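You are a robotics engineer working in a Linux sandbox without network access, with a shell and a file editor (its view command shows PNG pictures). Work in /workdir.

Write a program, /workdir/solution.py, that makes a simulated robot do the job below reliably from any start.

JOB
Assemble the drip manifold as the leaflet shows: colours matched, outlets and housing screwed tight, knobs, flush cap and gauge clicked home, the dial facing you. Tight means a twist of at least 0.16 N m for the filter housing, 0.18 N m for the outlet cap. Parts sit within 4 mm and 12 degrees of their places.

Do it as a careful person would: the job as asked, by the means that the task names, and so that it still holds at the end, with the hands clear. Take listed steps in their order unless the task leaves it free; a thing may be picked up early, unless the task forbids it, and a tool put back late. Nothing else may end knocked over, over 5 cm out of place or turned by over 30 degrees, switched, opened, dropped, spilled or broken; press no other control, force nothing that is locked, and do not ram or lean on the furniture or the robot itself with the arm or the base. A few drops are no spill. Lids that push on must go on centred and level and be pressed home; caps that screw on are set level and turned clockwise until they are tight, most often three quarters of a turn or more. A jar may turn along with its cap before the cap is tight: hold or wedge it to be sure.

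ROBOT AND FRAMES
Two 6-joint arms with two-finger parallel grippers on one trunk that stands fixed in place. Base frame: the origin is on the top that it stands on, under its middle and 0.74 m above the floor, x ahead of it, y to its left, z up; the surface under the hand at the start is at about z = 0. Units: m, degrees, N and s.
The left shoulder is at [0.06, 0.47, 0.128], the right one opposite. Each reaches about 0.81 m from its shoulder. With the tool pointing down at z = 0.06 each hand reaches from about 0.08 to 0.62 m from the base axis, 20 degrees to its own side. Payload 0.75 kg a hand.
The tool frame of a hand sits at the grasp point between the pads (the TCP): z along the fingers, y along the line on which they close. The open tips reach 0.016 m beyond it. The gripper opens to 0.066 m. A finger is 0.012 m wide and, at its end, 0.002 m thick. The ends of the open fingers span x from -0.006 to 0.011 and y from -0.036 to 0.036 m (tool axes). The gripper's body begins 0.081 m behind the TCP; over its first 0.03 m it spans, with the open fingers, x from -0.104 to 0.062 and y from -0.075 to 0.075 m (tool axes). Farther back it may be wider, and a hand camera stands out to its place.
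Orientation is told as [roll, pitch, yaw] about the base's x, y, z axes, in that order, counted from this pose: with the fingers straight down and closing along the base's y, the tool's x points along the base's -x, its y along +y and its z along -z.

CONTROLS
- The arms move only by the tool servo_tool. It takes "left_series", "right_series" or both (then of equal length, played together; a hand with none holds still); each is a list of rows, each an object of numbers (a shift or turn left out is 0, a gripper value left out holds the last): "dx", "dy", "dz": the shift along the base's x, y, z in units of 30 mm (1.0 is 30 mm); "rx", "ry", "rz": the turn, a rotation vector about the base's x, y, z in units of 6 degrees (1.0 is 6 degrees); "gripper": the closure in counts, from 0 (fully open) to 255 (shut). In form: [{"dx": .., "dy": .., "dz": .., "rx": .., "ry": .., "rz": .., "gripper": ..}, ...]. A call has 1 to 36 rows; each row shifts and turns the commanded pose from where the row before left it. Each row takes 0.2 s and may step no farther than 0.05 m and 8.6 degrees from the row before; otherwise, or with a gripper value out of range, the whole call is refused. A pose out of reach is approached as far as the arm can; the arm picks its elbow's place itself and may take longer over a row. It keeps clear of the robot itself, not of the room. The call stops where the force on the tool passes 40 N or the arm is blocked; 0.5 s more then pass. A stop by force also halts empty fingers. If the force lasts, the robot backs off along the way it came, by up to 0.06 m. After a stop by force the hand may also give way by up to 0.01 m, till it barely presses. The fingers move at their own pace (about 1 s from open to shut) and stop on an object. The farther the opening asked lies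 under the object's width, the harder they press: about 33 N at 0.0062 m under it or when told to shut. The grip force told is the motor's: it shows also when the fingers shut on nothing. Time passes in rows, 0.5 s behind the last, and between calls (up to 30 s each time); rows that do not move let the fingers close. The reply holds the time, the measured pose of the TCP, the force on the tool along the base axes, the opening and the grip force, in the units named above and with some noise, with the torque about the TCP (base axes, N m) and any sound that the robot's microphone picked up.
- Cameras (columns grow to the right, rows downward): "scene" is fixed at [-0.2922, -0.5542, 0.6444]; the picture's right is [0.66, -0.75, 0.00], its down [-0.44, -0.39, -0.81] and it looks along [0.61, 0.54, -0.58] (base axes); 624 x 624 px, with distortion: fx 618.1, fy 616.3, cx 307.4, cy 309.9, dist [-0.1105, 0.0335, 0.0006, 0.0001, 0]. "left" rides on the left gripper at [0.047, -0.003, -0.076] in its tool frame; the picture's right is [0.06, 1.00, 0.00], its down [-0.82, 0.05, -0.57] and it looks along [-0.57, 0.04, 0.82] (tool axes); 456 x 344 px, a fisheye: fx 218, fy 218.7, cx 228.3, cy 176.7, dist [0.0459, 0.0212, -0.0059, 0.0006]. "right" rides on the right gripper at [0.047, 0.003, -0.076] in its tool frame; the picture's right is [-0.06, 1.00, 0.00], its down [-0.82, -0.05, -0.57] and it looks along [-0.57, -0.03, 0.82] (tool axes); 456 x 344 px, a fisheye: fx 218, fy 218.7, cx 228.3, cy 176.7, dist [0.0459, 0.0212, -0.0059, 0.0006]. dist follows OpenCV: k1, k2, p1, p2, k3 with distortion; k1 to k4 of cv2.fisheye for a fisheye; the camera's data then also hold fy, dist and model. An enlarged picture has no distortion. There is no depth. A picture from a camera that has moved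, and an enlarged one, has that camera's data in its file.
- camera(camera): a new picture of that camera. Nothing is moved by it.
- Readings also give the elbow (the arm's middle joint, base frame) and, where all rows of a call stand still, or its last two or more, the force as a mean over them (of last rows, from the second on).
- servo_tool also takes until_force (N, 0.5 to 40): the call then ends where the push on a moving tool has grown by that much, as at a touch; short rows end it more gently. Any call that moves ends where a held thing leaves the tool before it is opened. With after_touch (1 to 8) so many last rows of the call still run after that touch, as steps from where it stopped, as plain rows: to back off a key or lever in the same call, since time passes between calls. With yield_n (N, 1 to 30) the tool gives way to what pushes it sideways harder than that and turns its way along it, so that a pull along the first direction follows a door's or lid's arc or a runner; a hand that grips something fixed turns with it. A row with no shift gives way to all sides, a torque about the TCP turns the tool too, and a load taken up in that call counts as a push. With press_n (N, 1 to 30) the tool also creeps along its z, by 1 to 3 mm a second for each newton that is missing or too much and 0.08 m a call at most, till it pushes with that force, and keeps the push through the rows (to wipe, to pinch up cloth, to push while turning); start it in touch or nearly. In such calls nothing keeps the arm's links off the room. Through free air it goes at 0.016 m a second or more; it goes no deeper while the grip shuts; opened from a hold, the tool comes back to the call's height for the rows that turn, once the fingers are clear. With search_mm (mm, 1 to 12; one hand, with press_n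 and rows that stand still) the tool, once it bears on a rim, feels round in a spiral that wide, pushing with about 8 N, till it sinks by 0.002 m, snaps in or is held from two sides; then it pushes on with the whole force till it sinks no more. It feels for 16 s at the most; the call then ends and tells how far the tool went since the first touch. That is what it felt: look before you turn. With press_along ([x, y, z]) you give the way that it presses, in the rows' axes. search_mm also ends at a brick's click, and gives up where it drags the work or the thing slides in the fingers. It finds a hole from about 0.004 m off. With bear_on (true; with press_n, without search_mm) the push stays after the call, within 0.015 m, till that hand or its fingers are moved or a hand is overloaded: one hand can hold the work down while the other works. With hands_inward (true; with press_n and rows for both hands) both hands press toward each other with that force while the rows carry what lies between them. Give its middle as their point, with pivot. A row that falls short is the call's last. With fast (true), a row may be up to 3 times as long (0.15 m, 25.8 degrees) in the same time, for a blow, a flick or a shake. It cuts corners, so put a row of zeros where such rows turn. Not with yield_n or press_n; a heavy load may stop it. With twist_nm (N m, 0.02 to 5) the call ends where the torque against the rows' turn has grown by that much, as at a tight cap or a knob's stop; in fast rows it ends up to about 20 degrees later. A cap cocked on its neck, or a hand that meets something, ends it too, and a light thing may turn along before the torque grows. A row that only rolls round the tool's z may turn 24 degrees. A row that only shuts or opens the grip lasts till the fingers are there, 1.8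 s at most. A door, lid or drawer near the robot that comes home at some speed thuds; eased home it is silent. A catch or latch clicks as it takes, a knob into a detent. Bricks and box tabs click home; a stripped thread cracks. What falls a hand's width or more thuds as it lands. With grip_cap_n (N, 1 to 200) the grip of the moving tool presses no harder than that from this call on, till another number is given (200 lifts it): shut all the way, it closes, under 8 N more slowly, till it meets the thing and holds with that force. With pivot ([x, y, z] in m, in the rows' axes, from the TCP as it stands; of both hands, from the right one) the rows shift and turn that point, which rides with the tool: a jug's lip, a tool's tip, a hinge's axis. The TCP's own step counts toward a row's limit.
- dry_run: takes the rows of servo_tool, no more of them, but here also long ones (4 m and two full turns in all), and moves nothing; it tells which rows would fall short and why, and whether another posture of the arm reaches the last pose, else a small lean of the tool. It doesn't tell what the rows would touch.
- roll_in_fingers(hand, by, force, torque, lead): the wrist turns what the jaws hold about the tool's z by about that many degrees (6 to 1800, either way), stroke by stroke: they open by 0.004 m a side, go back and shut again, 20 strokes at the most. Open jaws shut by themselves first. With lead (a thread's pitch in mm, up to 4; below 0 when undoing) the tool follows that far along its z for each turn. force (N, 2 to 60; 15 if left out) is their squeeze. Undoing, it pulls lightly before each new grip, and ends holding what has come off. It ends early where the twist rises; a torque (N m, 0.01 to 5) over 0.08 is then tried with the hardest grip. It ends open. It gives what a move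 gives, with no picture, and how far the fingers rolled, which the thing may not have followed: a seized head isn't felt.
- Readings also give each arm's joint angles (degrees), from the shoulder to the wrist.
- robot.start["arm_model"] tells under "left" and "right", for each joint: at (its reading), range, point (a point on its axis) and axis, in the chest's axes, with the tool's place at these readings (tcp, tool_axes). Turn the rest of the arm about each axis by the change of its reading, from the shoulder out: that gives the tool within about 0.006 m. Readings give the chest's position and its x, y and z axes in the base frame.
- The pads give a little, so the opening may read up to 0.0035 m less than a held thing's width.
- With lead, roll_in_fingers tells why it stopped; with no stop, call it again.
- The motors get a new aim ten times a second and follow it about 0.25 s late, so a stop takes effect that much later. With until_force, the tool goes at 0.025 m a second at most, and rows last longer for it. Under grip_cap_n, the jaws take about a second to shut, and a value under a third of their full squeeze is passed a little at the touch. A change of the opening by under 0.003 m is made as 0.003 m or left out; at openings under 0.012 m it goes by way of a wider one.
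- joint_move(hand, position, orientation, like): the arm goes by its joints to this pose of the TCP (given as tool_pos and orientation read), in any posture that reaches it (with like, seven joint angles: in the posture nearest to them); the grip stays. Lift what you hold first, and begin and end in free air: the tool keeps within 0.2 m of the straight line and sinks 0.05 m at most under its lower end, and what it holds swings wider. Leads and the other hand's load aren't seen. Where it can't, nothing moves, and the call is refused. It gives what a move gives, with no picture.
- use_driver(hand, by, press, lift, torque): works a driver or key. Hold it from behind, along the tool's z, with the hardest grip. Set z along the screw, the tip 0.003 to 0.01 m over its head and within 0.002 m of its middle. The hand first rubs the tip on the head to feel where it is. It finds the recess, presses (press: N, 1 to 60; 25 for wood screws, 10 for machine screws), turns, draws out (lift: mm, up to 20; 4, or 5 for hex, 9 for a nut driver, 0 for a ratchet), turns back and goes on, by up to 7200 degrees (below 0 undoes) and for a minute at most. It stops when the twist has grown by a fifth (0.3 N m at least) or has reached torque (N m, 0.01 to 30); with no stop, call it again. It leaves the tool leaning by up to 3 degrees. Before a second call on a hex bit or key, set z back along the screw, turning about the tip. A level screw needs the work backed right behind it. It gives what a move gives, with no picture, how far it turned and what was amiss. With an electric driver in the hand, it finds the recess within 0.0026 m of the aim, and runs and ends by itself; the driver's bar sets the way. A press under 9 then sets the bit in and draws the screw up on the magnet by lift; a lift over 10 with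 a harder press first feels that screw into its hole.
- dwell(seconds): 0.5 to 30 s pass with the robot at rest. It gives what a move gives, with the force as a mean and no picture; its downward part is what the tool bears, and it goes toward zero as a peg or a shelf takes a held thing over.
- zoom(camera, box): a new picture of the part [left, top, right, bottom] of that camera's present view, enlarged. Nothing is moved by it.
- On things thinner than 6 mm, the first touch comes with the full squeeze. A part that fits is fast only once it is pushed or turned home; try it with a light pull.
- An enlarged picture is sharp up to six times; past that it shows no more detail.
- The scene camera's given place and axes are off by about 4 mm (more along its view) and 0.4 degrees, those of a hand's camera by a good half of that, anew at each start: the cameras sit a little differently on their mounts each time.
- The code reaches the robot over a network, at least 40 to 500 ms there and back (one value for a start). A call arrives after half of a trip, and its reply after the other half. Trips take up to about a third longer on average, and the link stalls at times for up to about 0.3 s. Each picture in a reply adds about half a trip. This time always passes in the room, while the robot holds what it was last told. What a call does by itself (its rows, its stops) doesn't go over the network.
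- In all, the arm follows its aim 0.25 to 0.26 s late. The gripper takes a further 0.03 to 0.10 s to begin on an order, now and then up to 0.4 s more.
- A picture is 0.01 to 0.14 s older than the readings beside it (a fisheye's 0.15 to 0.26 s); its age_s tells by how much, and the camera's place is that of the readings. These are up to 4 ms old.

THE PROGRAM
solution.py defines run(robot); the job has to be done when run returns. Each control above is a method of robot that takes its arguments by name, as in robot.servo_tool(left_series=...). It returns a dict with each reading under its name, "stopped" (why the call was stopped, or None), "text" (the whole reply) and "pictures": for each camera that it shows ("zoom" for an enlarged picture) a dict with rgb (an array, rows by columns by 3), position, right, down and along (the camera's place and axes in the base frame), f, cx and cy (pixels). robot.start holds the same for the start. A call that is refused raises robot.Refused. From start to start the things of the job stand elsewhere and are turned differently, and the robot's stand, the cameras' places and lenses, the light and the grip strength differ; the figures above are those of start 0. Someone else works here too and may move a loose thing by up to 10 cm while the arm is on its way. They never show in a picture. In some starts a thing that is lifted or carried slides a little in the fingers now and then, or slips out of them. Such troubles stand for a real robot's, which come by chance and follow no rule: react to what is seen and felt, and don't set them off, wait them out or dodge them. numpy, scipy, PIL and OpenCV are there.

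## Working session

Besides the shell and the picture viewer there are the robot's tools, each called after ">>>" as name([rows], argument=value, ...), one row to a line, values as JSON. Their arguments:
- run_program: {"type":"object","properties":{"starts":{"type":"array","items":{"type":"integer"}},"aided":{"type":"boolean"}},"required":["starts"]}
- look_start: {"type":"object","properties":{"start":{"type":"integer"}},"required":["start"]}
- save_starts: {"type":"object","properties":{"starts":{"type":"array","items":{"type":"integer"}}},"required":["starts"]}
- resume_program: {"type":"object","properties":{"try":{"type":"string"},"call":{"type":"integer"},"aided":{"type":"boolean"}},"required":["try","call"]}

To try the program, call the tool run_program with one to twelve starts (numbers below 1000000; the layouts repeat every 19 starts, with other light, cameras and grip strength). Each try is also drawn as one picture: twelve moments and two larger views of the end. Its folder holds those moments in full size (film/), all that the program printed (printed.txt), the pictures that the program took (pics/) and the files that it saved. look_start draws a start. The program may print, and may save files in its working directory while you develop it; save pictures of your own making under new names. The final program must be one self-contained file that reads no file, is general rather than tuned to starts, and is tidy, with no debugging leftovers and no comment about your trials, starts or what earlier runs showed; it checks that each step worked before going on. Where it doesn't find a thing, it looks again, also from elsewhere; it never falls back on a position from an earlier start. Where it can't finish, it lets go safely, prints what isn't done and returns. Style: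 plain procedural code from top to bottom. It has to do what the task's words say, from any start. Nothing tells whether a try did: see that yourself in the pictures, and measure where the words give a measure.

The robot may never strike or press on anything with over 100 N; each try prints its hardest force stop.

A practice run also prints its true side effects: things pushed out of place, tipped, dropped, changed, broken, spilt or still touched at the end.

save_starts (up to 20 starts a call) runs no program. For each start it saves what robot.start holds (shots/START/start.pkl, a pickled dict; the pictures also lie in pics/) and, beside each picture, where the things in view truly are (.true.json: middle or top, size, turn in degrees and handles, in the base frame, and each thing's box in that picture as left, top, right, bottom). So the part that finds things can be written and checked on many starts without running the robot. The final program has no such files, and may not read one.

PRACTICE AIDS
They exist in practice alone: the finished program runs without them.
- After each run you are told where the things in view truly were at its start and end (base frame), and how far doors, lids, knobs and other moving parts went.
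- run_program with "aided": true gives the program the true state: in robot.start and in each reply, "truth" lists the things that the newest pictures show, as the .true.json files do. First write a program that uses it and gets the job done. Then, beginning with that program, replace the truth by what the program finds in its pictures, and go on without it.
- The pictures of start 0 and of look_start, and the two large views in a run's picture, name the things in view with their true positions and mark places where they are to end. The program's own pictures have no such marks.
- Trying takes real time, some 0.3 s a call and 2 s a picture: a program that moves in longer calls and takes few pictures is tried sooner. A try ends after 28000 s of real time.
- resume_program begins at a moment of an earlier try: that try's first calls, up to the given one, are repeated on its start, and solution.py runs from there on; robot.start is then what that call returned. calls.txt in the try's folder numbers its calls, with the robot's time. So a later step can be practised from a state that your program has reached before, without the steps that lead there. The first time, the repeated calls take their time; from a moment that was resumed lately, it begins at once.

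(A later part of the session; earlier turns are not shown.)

```bash
cd /workdir; ls; wc -l src/*; cat build.py
```

```text
build.py
dev
exp
pics
runs
shots
solution.py
src
start0
tmp
v.sh
   106 src/s1_math.py
   260 src/s2_vision.py
    64 src/s3_shapes.py
   173 src/s4_arm.py
   133 src/s5_sight.py
   261 src/s6_find.py
   140 src/s7_move.py
   177 src/s8_plan.py
   440 src/s9_handle.py
   184 src/sa_survey.py
   244 src/sb_run.py
  2182 total
import sys,glob,re
mode=sys.argv[1]; out=sys.argv[2] if len(sys.argv)>2 and sys.argv[2]!='-' else 'solution.py'
src=''.join(open(f).read().rstrip('\n')+'\n\n' for f in sorted(glob.glob('/workdir/src/s*.py')))
lines=[]
for l in src.split('\n'):
    if l.endswith('#D'):
        if mode=='final': continue
    lines.append(l)
src='\n'.join(lines).rstrip('\n')+'\n'
src=re.sub(r'\n{2,}(# -{20,})',r'\n\n\n\1',src)
if mode!='final':
    src=src.replace("import cv2\n","import sys; sys.path.insert(0,'/workdir/dev')\nfrom hooks import DEV, Rec\nimport cv2\n",1)
    for f in sys.argv[3:]: src+='\n'+open(f).read()
open('/workdir/'+out,'w').write(src)
```

```bash
cd /workdir; cat src/s9_handle.py
```

```text
# ---------------------------------------------------------------- taking and setting down

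HOVER = 0.06
DOUBTFUL = 0.3


def close_up(job, arm, thing, margin=0.025):
    radius = norm(np.ptp(shape_points(thing.shape), axis=0)) / 2 + margin
    return take_picture(job, arm, middle_of(job, thing), radius)


def holds(job, arm):
    return job.reply[arm.hand + '_opening'] > max(arm.width - 0.009, 0.0005)


def swing_seen(marker, pic):
    """The swing about the fingertips at which the colour of a marker's stem, seen edge-on, ends at its tip."""
    angles = np.arange(-20, 20, 0.1) * DEG
    corner = max((0, -0.007, 0), (0, 0.007, 0), key=lambda point: carry(marker.pose, point)[0])
    swings = [shifted(z=TIP) @ turned(y=angle) @ shifted(z=-TIP) for angle in angles]
    pixels = pixels_of(pic, [carry(pic['tool'] @ swing @ marker.pose, corner) for swing in swings])
    tint = np.array(COLOURS[marker.colour])
    amount = colours_at(pic, pixels[None])[0] @ unit(tint - tint.mean())
    fall = (amount[:-8] - amount[8:]) * (in_view(pic, pixels) * np.exp(-(angles / (15 * DEG)) ** 2))[4:-4]
    DEV.log('swing', angles[fall.argmax() + 4] / DEG, fall.max())  #D
    return swings[fall.argmax() + 4] if fall.max() > 15 else np.eye(4)


def check_in_hand(job, arm, pic):
    """Makes sure that the held thing is still in the fingers, and measures how it sits there."""
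    def fitted(shifts, turns, drop=0.0):
        pose = shifted(z=-drop) @ pic['tool'] @ thing.pose
        doubt = spread(shifts, turns, inv(pose) @ pic['tool'] @ shifted(z=TIP))
        return find_shape(pic, thing.shape, pose, backdrop_for(job, thing), doubt)

    thing, edge_on = arm.held, arm.width < THIN
    if not holds(job, arm):
        raise Trouble('the %s has left the fingers' % thing.kind)
    usual = (2, 0.7, 2), (0.3, 0.3 if thing.kind in ROUND else 2, 0.3)
    fit = fitted((0.02, 0.7, 0.02), (0.3, 0.01, 0.3)) if edge_on else fitted(*usual)
    if fit.match < 0.4 and not edge_on:      # it may have slid or swung
        others = [fitted(*usual, drop * MM) for drop in (5, 10, 15, 20)]
        if thing.kind != 'knob':      # its ribs would pass for a swing
            others.append(fitted((6, 1, 6), (1, 8, 1)))
        DEV.log('slid?', fit.match, [other.match for other in others], [other.count for other in others])  #D
        better = [other for other in others if other.match > max(0.5, fit.match + 0.2) and other.count > 25]
        fit = max(better + [fit], key=lambda other: other.match)
    DEV.case(job, arm, pic, 'hand ' + thing.kind); DEV.keep(pic); DEV.show(pic, 'hand ' + thing.kind)  #D
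    if fit.match > 0.3:
        thing.pose = inv(pic['tool']) @ fit.pose
    if edge_on:
        thing.pose = swing_seen(thing, pic) @ thing.pose
    DEV.log('in hand', to_twist(thing.pose @ arm.grasp) / np.r_[[MM] * 3, [DEG] * 3], 'match', fit.match, fit.count)  #D


def shut_on(job, arm, thing, frame):
    """Shuts the fingers on a thing that stands at this pose."""
    width = set_grip(job, arm, 0)
    DEV.state(job, arm, 'shut')  #D
    if not max(arm.width - 0.005, 0.0005) < width < arm.width + 0.003:
        raise Trouble('the fingers did not get hold of the %s' % thing.kind)
    pose = inv(tool_pose(job, arm)) @ frame
    thing.pose = shifted(y=-carry(pose, arm.grasp[:3, 3])[1]) @ pose
    thing.arm, thing.base, arm.held = arm, None, thing


def seen_on_rim(job, pic, gauge):
    """A gauge that has fallen may stand on its rim. If so, tells the pose of its case, with x along the axis."""
    shape = gauge.shape[:2] + placed([rod(STEEL, 22, -10, 10, 'tbs')], CASE)
    case = shifted(*at_height(pic, pixels_of(pic, (gauge.pose @ CASE)[:3, 3]), 0.022))
    poses = [moved_to(spin @ turned(x=68.4 * DEG) @ CASE, case[:3, 3]) @ inv(CASE) for spin in SPINS]
    fit = max((find_shape(pic, shape, pose, backdrop_for(job, gauge), spread((6, 6, 1), (1, 1, 6), inv(pose) @ case))
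               for pose in poses), key=lambda fit: fit.count * fit.match)
    DEV.log('on rim?', fit.match, fit.count)  #D
    return moved_to(turned(z=heading(fit.pose[:, 0])), (fit.pose @ CASE)[:3, 3]) if fit.match > 0.45 else None


def tip_over(job, arm, gauge, case):
    """Pushes against the top of a gauge's case with one open finger, towards the side that has more room."""
    def merit(push):
        room = min(room_for(arm, obstacles(job, gauge), tool, hand_points(0.066)) for tool in push)
        return min(leeway(arm, tool) for tool in push) > 0, room - abs(joints_for(arm, push[0])[5]) / 1000

    start, end = max(([case @ turned(z=side * DEG) @ pointing((x, 0, 0.026), yaw * DEG) for x in (0.016, 0.05)]
                      for side, yaw in product((0, 180), (90, -90))), key=merit)
    travel(job, arm, raised(arm, start, 0.03), 0.066)
    approach(job, arm, within_reach(arm, start))
    follow(job, arm, [within_reach(arm, end)], 0.005)


def read_gauge(job, pic, gauge):
    """A lying gauge's round case matches at any yaw and on either face. So this seeks its stem and the dial's print."""
    case = shifted(*(gauge.pose @ CASE)[:3, 3])
    doubt, backdrop = spread(1, (0.7, 0.7, 6), inv(gauge.pose) @ case), backdrop_for(job, gauge)
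    fits = {yaw: fit_shape(pic, gauge.shape, turned_about(case, yaw) @ gauge.pose, backdrop, doubt, (12, 8, 5, 3))
            for yaw in np.arange(-40, 41, 10) * DEG}
    gauge.pose = fits[max(fits, key=lambda yaw: fits[yaw].count * fits[yaw].match * (1 - abs(yaw) / 20))].pose
    grid = np.moveaxis(np.mgrid[10:11, -13:13:0.5, 32:58:0.5], 0, -1)[0] * MM
    face = colours_at(pic, pixels_of(pic, carry(gauge.pose, grid)))[..., 1]
    gauge.flipped = (face < 0.6 * cv2.morphologyEx(face, cv2.MORPH_CLOSE, np.ones((13, 13)))).mean() > 0.025
    DEV.log('gauge flipped', gauge.flipped)  #D


def lean_seen(job, pic, marker):
    """The pose in which a marker leans in its slot of the rack."""
    slot = min(RACK_SLOTS, key=lambda slot: abs(slot[0, 3] - marker.pose[0, 3]))
    return max([marker.pose] + [slot @ lean for lean in LEANS],
               key=lambda pose: likeness(pic, marker.shape, pose_of(job, marker.base) @ pose)[0])


def look_closely(job, arm, thing, first):
    """Measures where a thing is, and makes sure that it is what it was taken for: less strictly after failures."""
    pic = close_up(job, arm, thing, 0.05 if thing.base else 0.025)
    DEV.case(job, arm, pic, 'look ' + thing.kind, i=job.things.index(thing))  #D
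    if thing.base is job.board:
        return sight_board(job, arm, pic) or sight_board_again(job, arm, take_picture(job, arm))
    match, lenience = refine(job, pic, thing.base or thing, 3 if first else 2), 0.93 ** job.failures
    if first and thing.kind == 'gauge':
        case = seen_on_rim(job, pic, thing) if match < 0.4 else None
        if case is not None:
            tip_over(job, arm, thing, case)
            raise Trouble('the gauge stood on its rim')
        read_gauge(job, pic, thing)
    sort_pixels(arm, pic)
    if thing.base:
        thing.pose = lean_seen(job, pic, thing)
    value, seen = likeness(pic, thing.shape, pose_of(job, thing))
    DEV.show(pic, 'look ' + thing.kind); DEV.log('look', match, 'likeness', value, seen)  #D
    wanted = 0.4 if thing.base else 0.72 if first else 0.58
    if first and match < 0.25 * lenience or seen > 0.3 and value < wanted * lenience:
        raise Trouble('what was taken for the %s does not look like it' % thing.kind)


def grip(job, plan):
    """Grips a thing as planned. Should that fail, the thing is left in doubt, to be looked for again."""
    arm, thing, seated = plan.arm, plan.thing, plan.thing.base is job.board
    thing.pose = thing.pose @ inv(pose_of(job, thing)) @ plan.start
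    arm.grasp, arm.width = plan.grasp, plan.width
    DEV.log('TAKE', thing.colour, thing.kind, arm.hand, plan.start[:3, 3], 'cost', plan.cost, 'tilts', tilt_of(plan.start @ plan.grasp) / DEG, plan.tilt / DEG, 'room', plan.room / MM, 't', job.reply['clock'])  #D

    def grasp():
        return above_table(pose_of(job, thing) @ plan.grasp)

    make_way(job, arm)
    travel(job, arm, raised(arm, grasp(), HOVER), plan.opening)
    pic = take_picture(job, arm)
    if seated:
        sight_board_again(job, arm, pic)
    elif thing.base:
        refine(job, pic, thing.base, 8)
    else:
        thing.trust = DOUBTFUL
        scan(job, arm, pic)
    DEV.case(job, arm, pic, 'hover ' + thing.kind); DEV.show(pic, 'hover ' + thing.kind)  #D
    if thing not in job.things or not is_near(pose_of(job, thing), plan.start, 0.025, 25 * DEG):
        raise Trouble('the %s is not where it was' % thing.kind)
    thing.trust = thing.trust if seated else DOUBTFUL
    for attempt in range(5):
        look_closely(job, arm, thing, attempt == 0)
        miss = difference(grasp(), tool_pose(job, arm))
        DEV.log('miss', miss[:3] / MM, miss[3:] / DEG)  #D
        if norm(miss[:2]) < 0.002 + 0.0005 * attempt and abs(miss[2]) < 0.0025 + 0.0002 * attempt:
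            break
        blocked = attempt == 0 and room_for(arm, obstacles(job, thing), grasp(), hand_points(plan.opening)) < 0
        if blocked or attempt == 4:
            raise Trouble('the hand cannot get at the %s' % thing.kind)
        above = 0 if attempt else 0.0035 if joints_for(arm, grasp())[2] > FOLDED else 0.001
        approach(job, arm, shifted(z=above) @ grasp(), 0.02 if attempt else 0.03, attempt > 0)
    if job.reply[arm.hand + '_ft_force'][2] > 13:      # the fingertips lean on the table
        relax(job, arm)
    thing.trust -= 0.3
    shut_on(job, arm, thing, pose_of(job, thing))
    thing.trust = 1.0


def lift(job, arm):
    follow(job, arm, [raised(arm, tool_pose(job, arm), height) for height in (0.015, 0.03, 0.05)], 0.02)
    check_in_hand(job, arm, close_up(job, arm, arm.held))


def loosen(job, arm, base, pose):
    """Opens the fingers round the held thing, which then rests in a base, or on the table, at this pose."""
    thing = arm.held
    relax(job, arm)
    thing.arm, thing.base, thing.pose, arm.held = None, base, pose, None
    set_grip(job, arm, arm.width + 0.011)


def withdraw(job, arm):
    follow(job, arm, [raised(arm, tool_pose(job, arm), height) for height in (0.015, 0.035, HOVER)], 0.025)


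def set_down(job, arm, frame):
    """Lowers the held thing on to the table and lets go of it there."""
    thing = arm.held
    travel(job, arm, raised(arm, frame @ inv(thing.pose), 0.04))
    check_in_hand(job, arm, close_up(job, arm, thing))
    approach(job, arm, shifted(z=0.004) @ within_reach(arm, frame @ inv(thing.pose)), 0.025)
    dip(job, arm, pose_of(job, thing)[2, 3] - frame[2, 3] + 0.004)
    DEV.state(job, arm, 'down', (pose_of(job, thing)[:3, 3] - frame[:3, 3]) / MM)  #D
    loosen(job, arm, None, moved_to(frame, np.r_[pose_of(job, thing)[:2, 3], frame[2, 3]]))
    thing.trust = 0.8
    withdraw(job, arm)


# ---------------------------------------------------------------- putting a part in

def seat_of(job, place):
    return true_board(job.errors) @ place.frame


def offset_from(job, place):
    """Where the part's lower end is, told from where it belongs."""
    return pose_of(job, place.thing)[:3, 3] - seat_of(job, place)[:3, 3]


def over_seat(job, arm, place, height):
    """The tool's pose that holds its load so high over the seat."""
    return within_reach(arm, shifted(z=height) @ seat_of(job, place) @ inv(arm.held.pose))


def line_up(job, arm, place, height, tolerance):
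    """Brings the held thing closely over its place, by what one picture shows of both."""
    for attempt in range(6):
        approach(job, arm, over_seat(job, arm, place, height + (0.0045 if attempt else 0.007)), again=attempt > 0)
        if attempt in (0, 3):
            pic = take_picture(job, arm, carry(seat_of(job, place), (0, 0, height + 0.01)), 0.06)
            sight_board(job, arm, pic)
            DEV.keep(pic)  #D
            check_in_hand(job, arm, pic)
        DEV.log('line up', offset_from(job, place) / MM - (0, 0, height / MM))  #D
        if norm(offset_from(job, place)[:2]) < tolerance * (1 + attempt / 6):
            return
    if norm(offset_from(job, place)[:2]) > 0.004:
        raise Trouble('the %s cannot be brought over its place' % place.kind)


def scribble(job, arm, size):
    """Rubs the held thing quickly to and fro with the wrist, and sweeps it slowly across that."""
    joints, lead = joint_state(job, arm)
    tool = tool_pose(job, arm)
    ends = np.array([(pose_for(arm, joints + step) @ arm.held.pose)[:3, 3] for step in np.eye(7, 6, -1) * 1e-6])
    slopes = (ends[1:] - ends[0]).T / 1e-6 * (1, 1, 0, 1, 1, 0)
    along = unit(np.cross(tool[:3, 2], UP) if tilt_of(tool) > 20 * DEG else (ends[0] - arm.shoulder) * (1, 1, 0))
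    slack = 0.0013 + 1.2 * GIVE @ (along @ slopes) ** 2
    rub = np.r_[0, 0, 0, np.linalg.pinv(slopes[:2, 3:5]) @ along[:2], 0] * (size + slack)
    sweep = np.linalg.pinv(slopes) @ np.cross(along, UP) * (size + 0.0013)
    shares = np.interp(range(33), (0, 8, 24, 32), (0, 1, -1, 0))
    commands, drag = [], 0
    for row, (share, step) in enumerate(zip(shares, np.diff(shares, prepend=0))):
        drag = np.clip(drag + 6 * step * sweep[1], PLAY[0, 1] - PLAY[1, 1], 0) * (row < 32)
        commands.append(joints + lead + rub * np.sin(row * np.pi / 2) + sweep * share + SHOULDER * drag)
    servo(job, arm, rows_through(arm, commands) + STILL)


def sink(job, arm, place, firmly=False):
    """Lowers the held thing till it is in. If it catches on a rim, feels for the way, lightly at first."""
    height = aim = offset_from(job, place)[2]
    sizes = [0.001, 0.002, 0.0035]
    while height > place.inside and not has_clicked(job):
        if height - aim < 0.003:
            step = min(max(height - place.mouth + 0.003, 0.004), 0.008) if height > place.mouth - 0.007 else 0.006
            dip(job, arm, step)
            aim = min(aim, height + 0.003) - step
            DEV.state(job, arm, 'dip', offset_from(job, place) / MM, 'aim', aim / MM)  #D
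        elif sizes:
            scribble(job, arm, sizes.pop(0))
            DEV.state(job, arm, 'scribbled', offset_from(job, place) / MM)  #D
        elif firmly:
            servo(job, arm, STILL * 3, press_n=8, press_along=DOWN, search_mm=4)
            DEV.state(job, arm, 'searched', offset_from(job, place) / MM)  #D
            aim, firmly = offset_from(job, place)[2], False
        else:
            return False
        height = offset_from(job, place)[2]
    if height - aim < 0.003 and not place.click:
        dip(job, arm, 0.005)
    DEV.state(job, arm, 'sunk', offset_from(job, place) / MM)  #D
    return True


def put_in(job, arm, place):
    """Carries the held thing to its place and lowers it in."""
    travel(job, arm, raised(arm, over_seat(job, arm, place, place.entry), 0.03))
    job.heard, place.turned = '', 0.0
    DEV.checkpoint(job, 'over ' + place.kind)  #D
    for attempt in range(3):
        sight_board_again(job, arm, take_picture(job, arm))
        if place.entry > place.mouth:
            line_up(job, arm, place, place.entry, 0.0025)
        line_up(job, arm, place, place.mouth, 0.001)
        sunk = sink(job, arm, place, attempt > 0)
        allow_for_sliding(job)
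        if sunk:
            return
        relax(job, arm)
        follow(job, arm, [raised(arm, tool_pose(job, arm), 0.02)], 0.02)
        DEV.state(job, arm, 'risen')  #D
        if place.twist and job.reply[arm.hand + '_ft_force'][2] < -14:      # its thread holds it, so it is in after all
            return dip(job, arm, 0.02)
        follow(job, arm, [over_seat(job, arm, place, place.entry + 0.015)], 0.02)
    raise Trouble('the %s would not go in' % place.kind)


# ---------------------------------------------------------------- making it fast

PITCH, THREAD = 0.002, 0.0062
TIGHT = 0.3           # N m, which leaves room for the error of the reading


def has_clicked(job):
    return 'snap' in job.heard or 'click' in job.heard


def press(job, arm, forces):
    """Presses straight down, ever harder, till something clicks. Tells whether it did."""
    for force in forces:
        if not has_clicked(job):
            servo(job, arm, STILL * 12, press_n=force, press_along=DOWN)
            DEV.state(job, arm, 'pressed', force, job.heard)  #D
    relax(job, arm)
    return has_clicked(job)


def press_on_top(job, arm, place):
    """Presses a part home with the shut fingertips. Tells whether it clicked."""
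    top = shape_points(place.thing.shape)[:, 2].max()
    over = moved_to(tool_pose(job, arm), carry(pose_of(job, place.thing), (0, 0, top + 0.006))) @ shifted(z=-TIP)
    set_grip(job, arm, 0.004)
    for attempt in range(2):
        approach(job, arm, over, again=attempt > 0)
    dip(job, arm, 0.008)
    clicked = press(job, arm, (20, 26, 30))
    withdraw(job, arm)
    set_grip(job, arm, 0.066)
    return clicked


def go_round(job, arm, place, angle, pitch=0.0, push=0.0, pace=8.3, **options):
    """Turns the hand clockwise about the seat's axis, following a thread. Tells how far it got."""
    tool, seat = tool_pose(job, arm), seat_of(job, place)
    path = [shifted(z=-pitch * by / (2 * np.pi)) @ turned_about(seat, by) @ tool
            for by in np.linspace(0, angle, 2 + int(abs(angle) / (pace * DEG)))[1:]]
    commands = commands_for(job, arm, [joints_at(job, arm, pose) for pose in path])
    commands[1:] = [command + SHOULDER * push for command in commands[1:]]
    servo(job, arm, rows_through(arm, commands, turn=8.55) + STILL * 2, **options)
    short = -difference(path[-1], tool_pose(job, arm))[5] * np.sign(angle)
    return angle - np.sign(angle) * ((short + 20 * DEG) % (2 * np.pi) - 20 * DEG)


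def regrip(job, arm, place, by, height):
    """Lets go of a part in its place, goes round it and grips it again."""
    thing = arm.held
    loosen(job, arm, job.board, place.frame @ shifted(z=height))
    go_round(job, arm, place, by)
    sight_board_again(job, arm, take_picture(job, arm))
    spin = heading((inv(seat_of(job, place)) @ tool_pose(job, arm) @ inv(arm.grasp))[:, 0])
    frame = seat_of(job, place) @ shifted(z=height) @ turned(z=spin)
    for attempt in range(3):
        miss = difference(frame @ arm.grasp, tool_pose(job, arm))
        DEV.log('regrip', miss[:3] / MM, miss[3:] / DEG)  #D
        if norm(miss[:2]) < 0.0025 and abs(miss[2]) < 0.004 and norm(miss[3:]) < 2.5 * DEG:
            break
        approach(job, arm, frame @ arm.grasp, 0.012, attempt > 0)
    shut_on(job, arm, thing, frame)


def turn_in_place(job, arm, place):
    """Turns a part that sits loosely in its place till it faces the right way, and grips it afresh."""
    for _ in range(3):
        angle = difference(pose_of(job, place.thing), seat_of(job, place))[5]
        DEV.state(job, arm, 'to turn', angle / DEG)  #D
        if abs(angle) < 4 * DEG:
            return
        go_round(job, arm, place, angle, pace=4)
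        allow_for_sliding(job)
        regrip(job, arm, place, 0, offset_from(job, place)[2])
    raise Trouble('the %s would not turn' % place.kind)


def screw(job, arm, place):
    """Turns the held part clockwise, stroke by stroke, till it is tight. Tells whether it got tight."""
    hand = hand_points(min(arm.width + 0.011, 0.066))
    back, forth = free_turn(arm, obstacles(job, place.thing), seat_of(job, place), arm.grasp, hand)
    at, extra = 0, 12 * DEG
    DEV.log('strokes', back / DEG, forth / DEG)  #D
    for _ in range(int(2200 * DEG / max(forth - back, 45 * DEG)) + 3):
        by = go_round(job, arm, place, forth - at, PITCH, 0.3 * DEG, twist_nm=0.25)
        at, place.turned = at + by, place.turned + by
        DEV.state(job, arm, 'stroke', by / DEG, 'total', place.turned / DEG, offset_from(job, place) / MM, (job.reply['stopped'] or '')[:60])  #D
        if job.reply['stopped'] and place.turned < 1.5 * 360 * DEG:      # too early to be tight, so it is cocked
            by = go_round(job, arm, place, back - at, PITCH)
            at, place.turned = at + by, place.turned + by
            continue
        if job.reply['stopped']:
            at += go_round(job, arm, place, extra, pace=2)
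            DEV.state(job, arm, 'tightened')  #D
            if job.reply[arm.hand + '_wrist_torque'][2] > TIGHT:
                return True
            extra = min(extra + 4 * DEG, 20 * DEG)      # the arm gives more in some postures
        regrip(job, arm, place, back - at, max(THREAD - place.turned * PITCH / (2 * np.pi), 0))
        at = back
    return False


def height_seen(job, arm, place):
    """Looks at a part that was put in its place. Tells how high over its seat it is, if it is there at all."""
    thing, pic = place.thing, close_up(job, arm, place.thing, 0.035)
    sight_board(job, arm, pic)
    DEV.case(job, arm, pic, 'check ' + thing.kind, i=job.things.index(thing)); DEV.keep(pic)  #D
    doubt = spread((0.4, 0.4, 3), (0.7, 0.7, 0.01) if thing.kind in ROUND else (0.7, 3, 4))
    fit = max((fit_shape(pic, thing.shape, shifted(z=height) @ seat_of(job, place), backdrop_for(job, thing), doubt,
                         (16, 12, 8, 6, 4, 3)) for height in (0, 0.005, 0.01)), key=lambda fit: fit.match)
    DEV.keep(pic); DEV.show(pic, 'check ' + thing.kind); DEV.log('check', fit.match, fit.count, to_twist(inv(seat_of(job, place)) @ fit.pose) / np.r_[[MM] * 3, [DEG] * 3])  #D
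    return fit.pose[2, 3] - seat_of(job, place)[2, 3] if fit.match > 0.25 else np.inf


def finish(job, arm, place):
    """Clicks or screws home the part that the hand holds in its place, lets go of it and checks it."""
    rests = not (place.twist or place.click)
    forces = (12,) if place.kind == 'knob' else (20, 26, 30)      # a knob slides through the fingers before it clicks
    fast = rests or (screw(job, arm, place) if place.twist else press(job, arm, forces))
    allow_for_sliding(job)
    loosen(job, arm, job.board, place.frame)
    height = height_seen(job, arm, place)
    if rests and place.kind in ROUND and height > 0.002:      # a light part may cling to a finger
        dip(job, arm, 0.003)
        set_grip(job, arm, arm.width + 0.03)
        height = height_seen(job, arm, place)
    withdraw(job, arm)
    if rests:
        fast = height < (0.004 if place.kind in ROUND else 0.009) and height_seen(job, arm, place) < 0.012
    elif place.click and not fast and place.kind in ROUND and height < np.inf:
        fast = press_on_top(job, arm, place)
    place.done = fast
    if not fast:
        place.thing.pose = place.frame @ shifted(z=np.clip(height, 0, place.mouth) if height < np.inf else 0)
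        raise Trouble('the %s is not home' % place.kind)
```

```bash
cd /workdir; cat src/s4_arm.py; cat src/s7_move.py
```

```text
# ---------------------------------------------------------------- the arms

GIVE = np.array([0.45, 0.455, 0.4, 1.3, 0.8, 2.5]) * DEG         # how far each joint trails its command, per N m
PLAY = GIVE * [[-0.25, -2.5, -1.7, -0.11, -0.33, -0.04], [0.3, 1.7, 1.4, 0.11, 0.35, 0.04]]      # by friction alone
LOWEST = np.array([-170, -80, 20, -150, 18, -168]) * DEG         # joint angles as joints_for counts them
HIGHEST = np.array([170, 76, 160, 150, 118, 168]) * DEG
STILL = [{}]


def tool_reading(reply, hand):
    pose = shifted(*reply[hand + '_tool_pos'])
    pose[:3, :3] = Rotation.from_euler('xyz', reply[hand + '_orientation'], degrees=True).as_matrix() * (-1, 1, -1)
    return pose


def camera_reading(pic):
    pose = shifted(*pic['position'])
    pose[:3, :3] = Rotation.from_matrix(np.array([pic['right'], pic['down'], pic['along']]).T).as_matrix()
    return pose


def new_arm(start, hand):
    model, lens = start['arm_model'][hand], dict(start['pictures'][hand])
    shoulder, elbow, wrist = (np.array(model['point'][joint]) for joint in (1, 3, 5))
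    lens['size'] = lens.pop('rgb').shape[1::-1]
    return Record(
        hand=hand, side=np.sign(shoulder[1]), shoulder=shoulder + start['chest position'], lens=lens,
        lengths=(norm(elbow - shoulder), norm(wrist - elbow), norm(model['tcp'] - wrist)),
        mount=inv(tool_reading(start, hand)) @ camera_reading(lens), errors=3 + 21 * HANDS.index(hand),
        held=None, grasp=np.eye(4), width=0.055, gain=np.ones(3), failed=[])


def pose_for(arm, joints):
    upper, fore, hand = arm.lengths
    elbow = shifted(*arm.shoulder) @ turned(z=joints[0]) @ turned(y=joints[1]) @ shifted(z=upper)
    wrist = elbow @ turned(y=joints[2]) @ shifted(z=fore)
    return wrist @ turned(z=joints[3]) @ turned(y=joints[4]) @ turned(z=joints[5]) @ shifted(z=hand)


def joints_for(arm, pose):
    """Waist, shoulder, elbow, forearm roll, wrist pitch and wrist roll. Out of reach, the elbow is straight."""
    upper, fore, hand = arm.lengths
    wrist = pose[:3, 3] - hand * pose[:3, 2] - arm.shoulder
    elbow = np.arccos(np.clip((wrist @ wrist - upper ** 2 - fore ** 2) / (2 * upper * fore), -1, 1))
    shoulder = np.arctan2(norm(wrist[:2]), wrist[2]) - np.arctan2(fore * np.sin(elbow), upper + fore * np.cos(elbow))
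    rest = (inv(turned(z=heading(wrist)) @ turned(y=shoulder + elbow)) @ pose)[:3, :3]
    return np.array([heading(wrist), shoulder, elbow, heading(rest[:, 2]), np.arccos(np.clip(rest[2, 2], -1, 1)),
                     np.arctan2(rest[2, 1], -rest[2, 0])])


def leeway(arm, pose):
    """How far the joints are from their limits. Below zero, the pose is out of reach."""
    joints = joints_for(arm, pose)
    return min((joints - LOWEST).min(), (HIGHEST - joints).min())


# The readings are off. A Kalman filter holds the manifold's x, y and yaw and, for each arm, the offsets of its joints
# (6), of its base (3), of its camera (6) and a rest that changes as the arm moves (6).
ARM_DOUBT = np.r_[np.array([1, 0.6, 0.8, 2.5, 2, 3]) * DEG, 0.7 * MM, 0.7 * MM, 3 * MM,
                  2 * MM, 2 * MM, 3 * MM, np.full(3, 0.25 * DEG), np.full(3, 0.6 * MM), np.full(3, 0.15 * DEG)]


def true_tool(arm, reading, errors):
    own = errors[arm.errors:]
    return shifted(*own[6:9]) @ pose_for(arm, joints_for(arm, reading) + own[:6]) @ from_twist(own[15:21])


def true_mount(arm, errors):
    return arm.mount @ from_twist(errors[arm.errors + 9:arm.errors + 15])


def true_board(errors):
    return shifted(*errors[:2]) @ turned(z=errors[2])


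def tool_pose(job, arm):
    return true_tool(arm, tool_reading(job.reply, arm.hand), job.errors)


def reading_for(job, arm, pose):
    own = job.errors[arm.errors:]
    return pose_for(arm, joints_for(arm, shifted(*-own[6:9]) @ pose @ inv(from_twist(own[15:21]))) - own[:6])


def note_reply(job, reply):
    """Keeps the newest readings. The passing part of an arm's error fades with the way that it has gone."""
    for arm in job.arms:
        way = difference(tool_reading(reply, arm.hand), tool_reading(job.reply, arm.hand))
        fade = np.ones(len(job.errors))
        passing = slice(arm.errors + 15, arm.errors + 21)
        fade[passing] = np.exp(-norm(way[:3]) / 0.15 - norm(way[3:]) / 1.0)
        job.errors *= fade
        job.doubt *= np.outer(fade, fade)
        job.doubt[passing, passing] += np.diag((1 - fade[passing] ** 2) * ARM_DOUBT[15:] ** 2)
    job.reply = reply


def row_of(step):
    return dict(zip(('dx', 'dy', 'dz', 'rx', 'ry', 'rz'), map(float, np.r_[step[:3] / 0.03, step[3:] / (6 * DEG)])))


def against_sag(arm, joints):
    """The pose to command so that the arm's own weight leaves the joints at these angles."""
    outward = pose_for(arm, joints)[:2, 2] @ (np.cos(joints[0]), np.sin(joints[0]))
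    elbow = 0.47 * np.sin(joints[1] + joints[2]) + 0.3 * outward
    return pose_for(arm, joints - np.array([0, 0.84 * np.sin(joints[1]) + elbow, elbow, 0, 0, 0]) * DEG)


def rows_through(arm, commands, stride=0.045, turn=8.4):
    """Rows that lead the joints' commands from the first set of angles through the others."""
    rows, poses = [], [against_sag(arm, command) for command in commands]
    for here, there in zip(poses, poses[1:]):
        step = difference(there, here)
        count = int(np.ceil(max(norm(step[:3]) / stride, norm(step[3:]) / (turn * DEG), 1e-6)))
        rows += [row_of(step / count)] * count
    return rows


def fell_short(job):
    return 'out of reach' in job.reply['text']


def servo(job, arm, rows, **options):
    """Plays rows, unless the arm is stopped or falls short. Returns why it was stopped, if it was."""
    for first in range(0, len(rows), 36):
        try:
            note_reply(job, job.robot.servo_tool(**{arm.hand + '_series': rows[first:first + 36]}, **options))
        except job.robot.Refused as refusal:
            raise Trouble('a move was refused: %s' % refusal)
        job.heard += job.reply.get('heard', '')
        if job.reply['stopped'] or job.reply.get('heard') or fell_short(job):  #D
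            DEV.log('   reply:', job.reply['stopped'], '| heard', job.reply.get('heard'), [v for k, v in job.reply.items() if 'out of reach' in k])  #D
        if arm.held and 'left the tool' in (job.reply['stopped'] or ''):
            raise Trouble('the %s left the fingers' % arm.held.kind)
        if job.reply['stopped'] or fell_short(job):
            break
    return job.reply['stopped']


def joints_at(job, arm, pose):
    return joints_for(arm, reading_for(job, arm, pose))


def joint_state(job, arm):
    """The joints' angles and, reckoned from the motors' torque, how far their commands lead them."""
    joints = joints_for(arm, tool_reading(job.reply, arm.hand))
    wrists = [pose_for(arm, joints + step) @ shifted(z=-arm.lengths[2]) for step in np.eye(7, 6, -1) * 1e-6]
    slopes = np.array([difference(wrist, wrists[0]) for wrist in wrists[1:]]) / 1e-6
    force = job.reply.get(arm.hand + '_mean force', job.reply[arm.hand + '_ft_force'])
    lead = -GIVE * (slopes @ np.r_[force, job.reply[arm.hand + '_wrist_torque']])
    return joints, 0.4 * lead + 0.6 * np.clip(lead, *PLAY)


def commands_for(job, arm, path):
    """The present command, and those that take the joints along a path in spite of their friction."""
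    here, lead = joint_state(job, arm)
    commands = [here + lead]
    for there in path:
        here, lead = there, np.clip(lead + 6 * (there - here), *PLAY)
        commands.append(there + lead)
    return commands


def follow(job, arm, poses, stride=0.045, **options):
    commands = commands_for(job, arm, [joints_at(job, arm, pose) for pose in poses])
    return servo(job, arm, rows_through(arm, commands, stride) + STILL, **options)


def relax(job, arm):
    """Takes the command back to where the arm is, so that it presses no more."""
    joints, lead = joint_state(job, arm)
    servo(job, arm, rows_through(arm, [joints + lead, joints]))
# ---------------------------------------------------------------- moving about

# The gripper's rail, its camera, the bracket opposite and the wrist, as boxes in the tool's frame (mm).
HAND_BOXES = [(-25, 25, -75, 75, -105, -81), (30, 62, -12, 12, -95, -68), (-104, -25, -22, 22, -150, -86),
              (-35, 35, -35, 35, -230, -105)]
HAND_BODY = np.array([(x, y, z) for x0, x1, y0, y1, z0, z1 in HAND_BOXES for x in np.linspace(x0, x1, 4)
                      for y in np.linspace(y0, y1, 2 + (y1 - y0) // 20) for z in np.linspace(z0, z1, 3)]) * MM
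TIP = 0.016
OVERHEAD = 0.165
RUN_UP = np.array([0.5, 1.2, 1.0, 0.6, 0.8, 0.6]) * DEG
SHOULDER = np.eye(6)[1]


def hand_points(opening):
    """Points on the hand's surface, in the tool's frame."""
    points = [HAND_BODY]
    for hull in FINGER:
        levels = np.array(hull)[::-1]
        z = np.linspace(levels[0, 0], levels[-1, 0], 12)
        width, inner, outer = (np.interp(z, levels[:, 0], column) for column in levels.T[1:])
        points += [np.c_[x * width, side * (opening / 2 / MM + face), z] * MM
                   for x in (-1, 0, 1) for face in (inner, outer) for side in (-1, 1)]
    return np.vstack(points)


def shape_points(shape):
    """Points on a shape's surface."""
    around = np.arange(8) * np.pi / 4
    ring = np.c_[np.cos(around), np.sin(around)]
    return np.vstack([carry(solid.frame, np.c_[ring if solid.round else ring.round(), np.full(8, z)])
                      for solid in shape for z in (-1, 0, 1)])


def clearance(points, solids, enough=0.012):
    """The least distance between points and solids, as far as it is under what is enough."""
    frames = np.array([solid.frame for solid in solids])
    extent = abs(frames[:, :3, :3]).sum(2) + enough
    near = ((frames[:, :3, 3] + extent > points.min(0)) & (frames[:, :3, 3] - extent < points.max(0))).all(1)
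    for number in np.flatnonzero(near):
        halves = norm(frames[number, :3, :3], axis=0)
        local = abs((points - frames[number, :3, 3]) @ (frames[number, :3, :3] / halves))
        beyond = local - halves
        if solids[number].round:
            beyond[:, :2] = (norm(local[:, :2], axis=1) - halves[0])[:, None] * (1, 0) - (0, 1)
        enough = min(enough, (norm(np.maximum(beyond, 0), axis=1) + np.minimum(beyond.max(1), 0)).min())
    return enough


def obstacles(job, but=None):
    """Everything that stands on the table, except one thing."""
    standing = [thing for thing in job.things if thing is not but and not thing.arm]
    return job.fixtures + solids_of(job, [job.board] + standing)


def grip_row(opening):
    return {'gripper': float(np.clip((0.066 - opening) / 0.00026, 0, 255))}


def set_grip(job, arm, opening):
    servo(job, arm, [grip_row(opening)])
    return job.reply[arm.hand + '_opening']


def within_reach(arm, pose):
    """The pose, drawn in, pushed out or leaned outwards until the arm can take it."""
    outward = unit((pose[:3, 3] - arm.shoulder) * (1, 1, 0))
    for step, (shift, lean) in product(range(40), ((-0.005, 0), (0.005, 0), (0, DEG))):
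        tried = moved_to(turned(*np.cross(outward, UP) * lean * step) @ pose, pose[:3, 3] + outward * shift * step)
        if leeway(arm, tried) >= 0:
            return tried
    return pose


def raised(arm, pose, height):
    return within_reach(arm, shifted(z=height) @ pose)


def overhead(arm, pose):
    """The pose, raised until hand and load pass over everything."""
    points = hand_points(0.066)
    if arm.held:
        points = np.vstack([points, carry(arm.held.pose, shape_points(arm.held.shape))])
    return raised(arm, pose, max(0, OVERHEAD - carry(pose, points)[:, 2].min()))


def upward(arm, pose):
    """Poses on the way from a pose to the height for travelling."""
    top = overhead(arm, pose)
    return [raised(arm, pose, height) for height in np.arange(0.04, top[2, 3] - pose[2, 3] - 0.01, 0.04)] + [top]


def travel(job, arm, goal, opening=None):
    """Goes up, across and down to a pose. The fingers open or close on the way across."""
    job.aim = arm, goal
    for _ in range(3):
        rise, descent = upward(arm, tool_pose(job, arm)), upward(arm, goal)[::-1]
        first, last = joints_for(arm, rise[-1]), joints_for(arm, descent[0])
        shares = np.linspace(0, 1, 2 + int(abs(last - first).max() / (15 * DEG)))[1:-1]
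        across = [overhead(arm, pose_for(arm, first + share * (last - first))) for share in shares]
        commands = commands_for(job, arm, [joints_at(job, arm, pose) for pose in rise + across + descent + [goal]])
        rows = rows_through(arm, commands, 0.049) + STILL
        if opening is not None:
            rows[len(rise)] = dict(rows[len(rise)], **grip_row(opening))
        if servo(job, arm, rows):
            raise Trouble('the %s arm was stopped on its way: %s' % (arm.hand, job.reply['stopped']))
        if not fell_short(job) or is_near(tool_pose(job, arm), goal, 0.025, 10 * DEG):
            return
    raise Trouble('the %s arm cannot get there' % arm.hand)


def approach(job, arm, goal, back=0.02, again=False, stride=0.005):
    """Friction swallows small moves and fast ones scatter. So this one takes a run-up from above and arrives slowly."""
    there = joints_at(job, arm, goal)
    run_up = there - joints_at(job, arm, raised(arm, goal, back))
    run_up = np.where(run_up < -0.3 * RUN_UP, -1, 1) * np.maximum(abs(run_up), RUN_UP)
    lead = joint_state(job, arm)[1] if again else np.where(run_up > 0, PLAY[1], PLAY[0])
    rows = rows_through(arm, commands_for(job, arm, [there - run_up]) + [there - run_up + lead])
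    rows.insert(-1, {})
    if servo(job, arm, rows + rows_through(arm, [there - run_up + lead, there + lead], stride) + STILL):
        raise Trouble('the %s hand met something: %s' % (arm.hand, job.reply['stopped']))
    if fell_short(job) and not is_near(tool_pose(job, arm), goal, 0.008, 5 * DEG):
        raise Trouble('the %s hand cannot get there' % arm.hand)


def dip(job, arm, depth):
    """Lowers the tool a little by the shoulder alone, which keeps it best on its line."""
    joints, lead = joint_state(job, arm)
    angle = depth / norm((tool_pose(job, arm)[:3, 3] - arm.shoulder)[:2]) + max(0, PLAY[1, 1] - lead[1])
    servo(job, arm, rows_through(arm, [joints + lead, joints + lead + SHOULDER * angle], 0.005) + STILL)


def make_way(job, arm):
    """Takes the other arm to its own side."""
    other = job.arms[arm is job.arms[0]]
    if norm(tool_pose(job, other)[:3, 3] - rest_pose(other)[:3, 3]) > 0.05:
        travel(job, other, rest_pose(other))


def rest_pose(arm):
    return pointing((0.31, 0.5 * arm.side, 0.24), 0)
```

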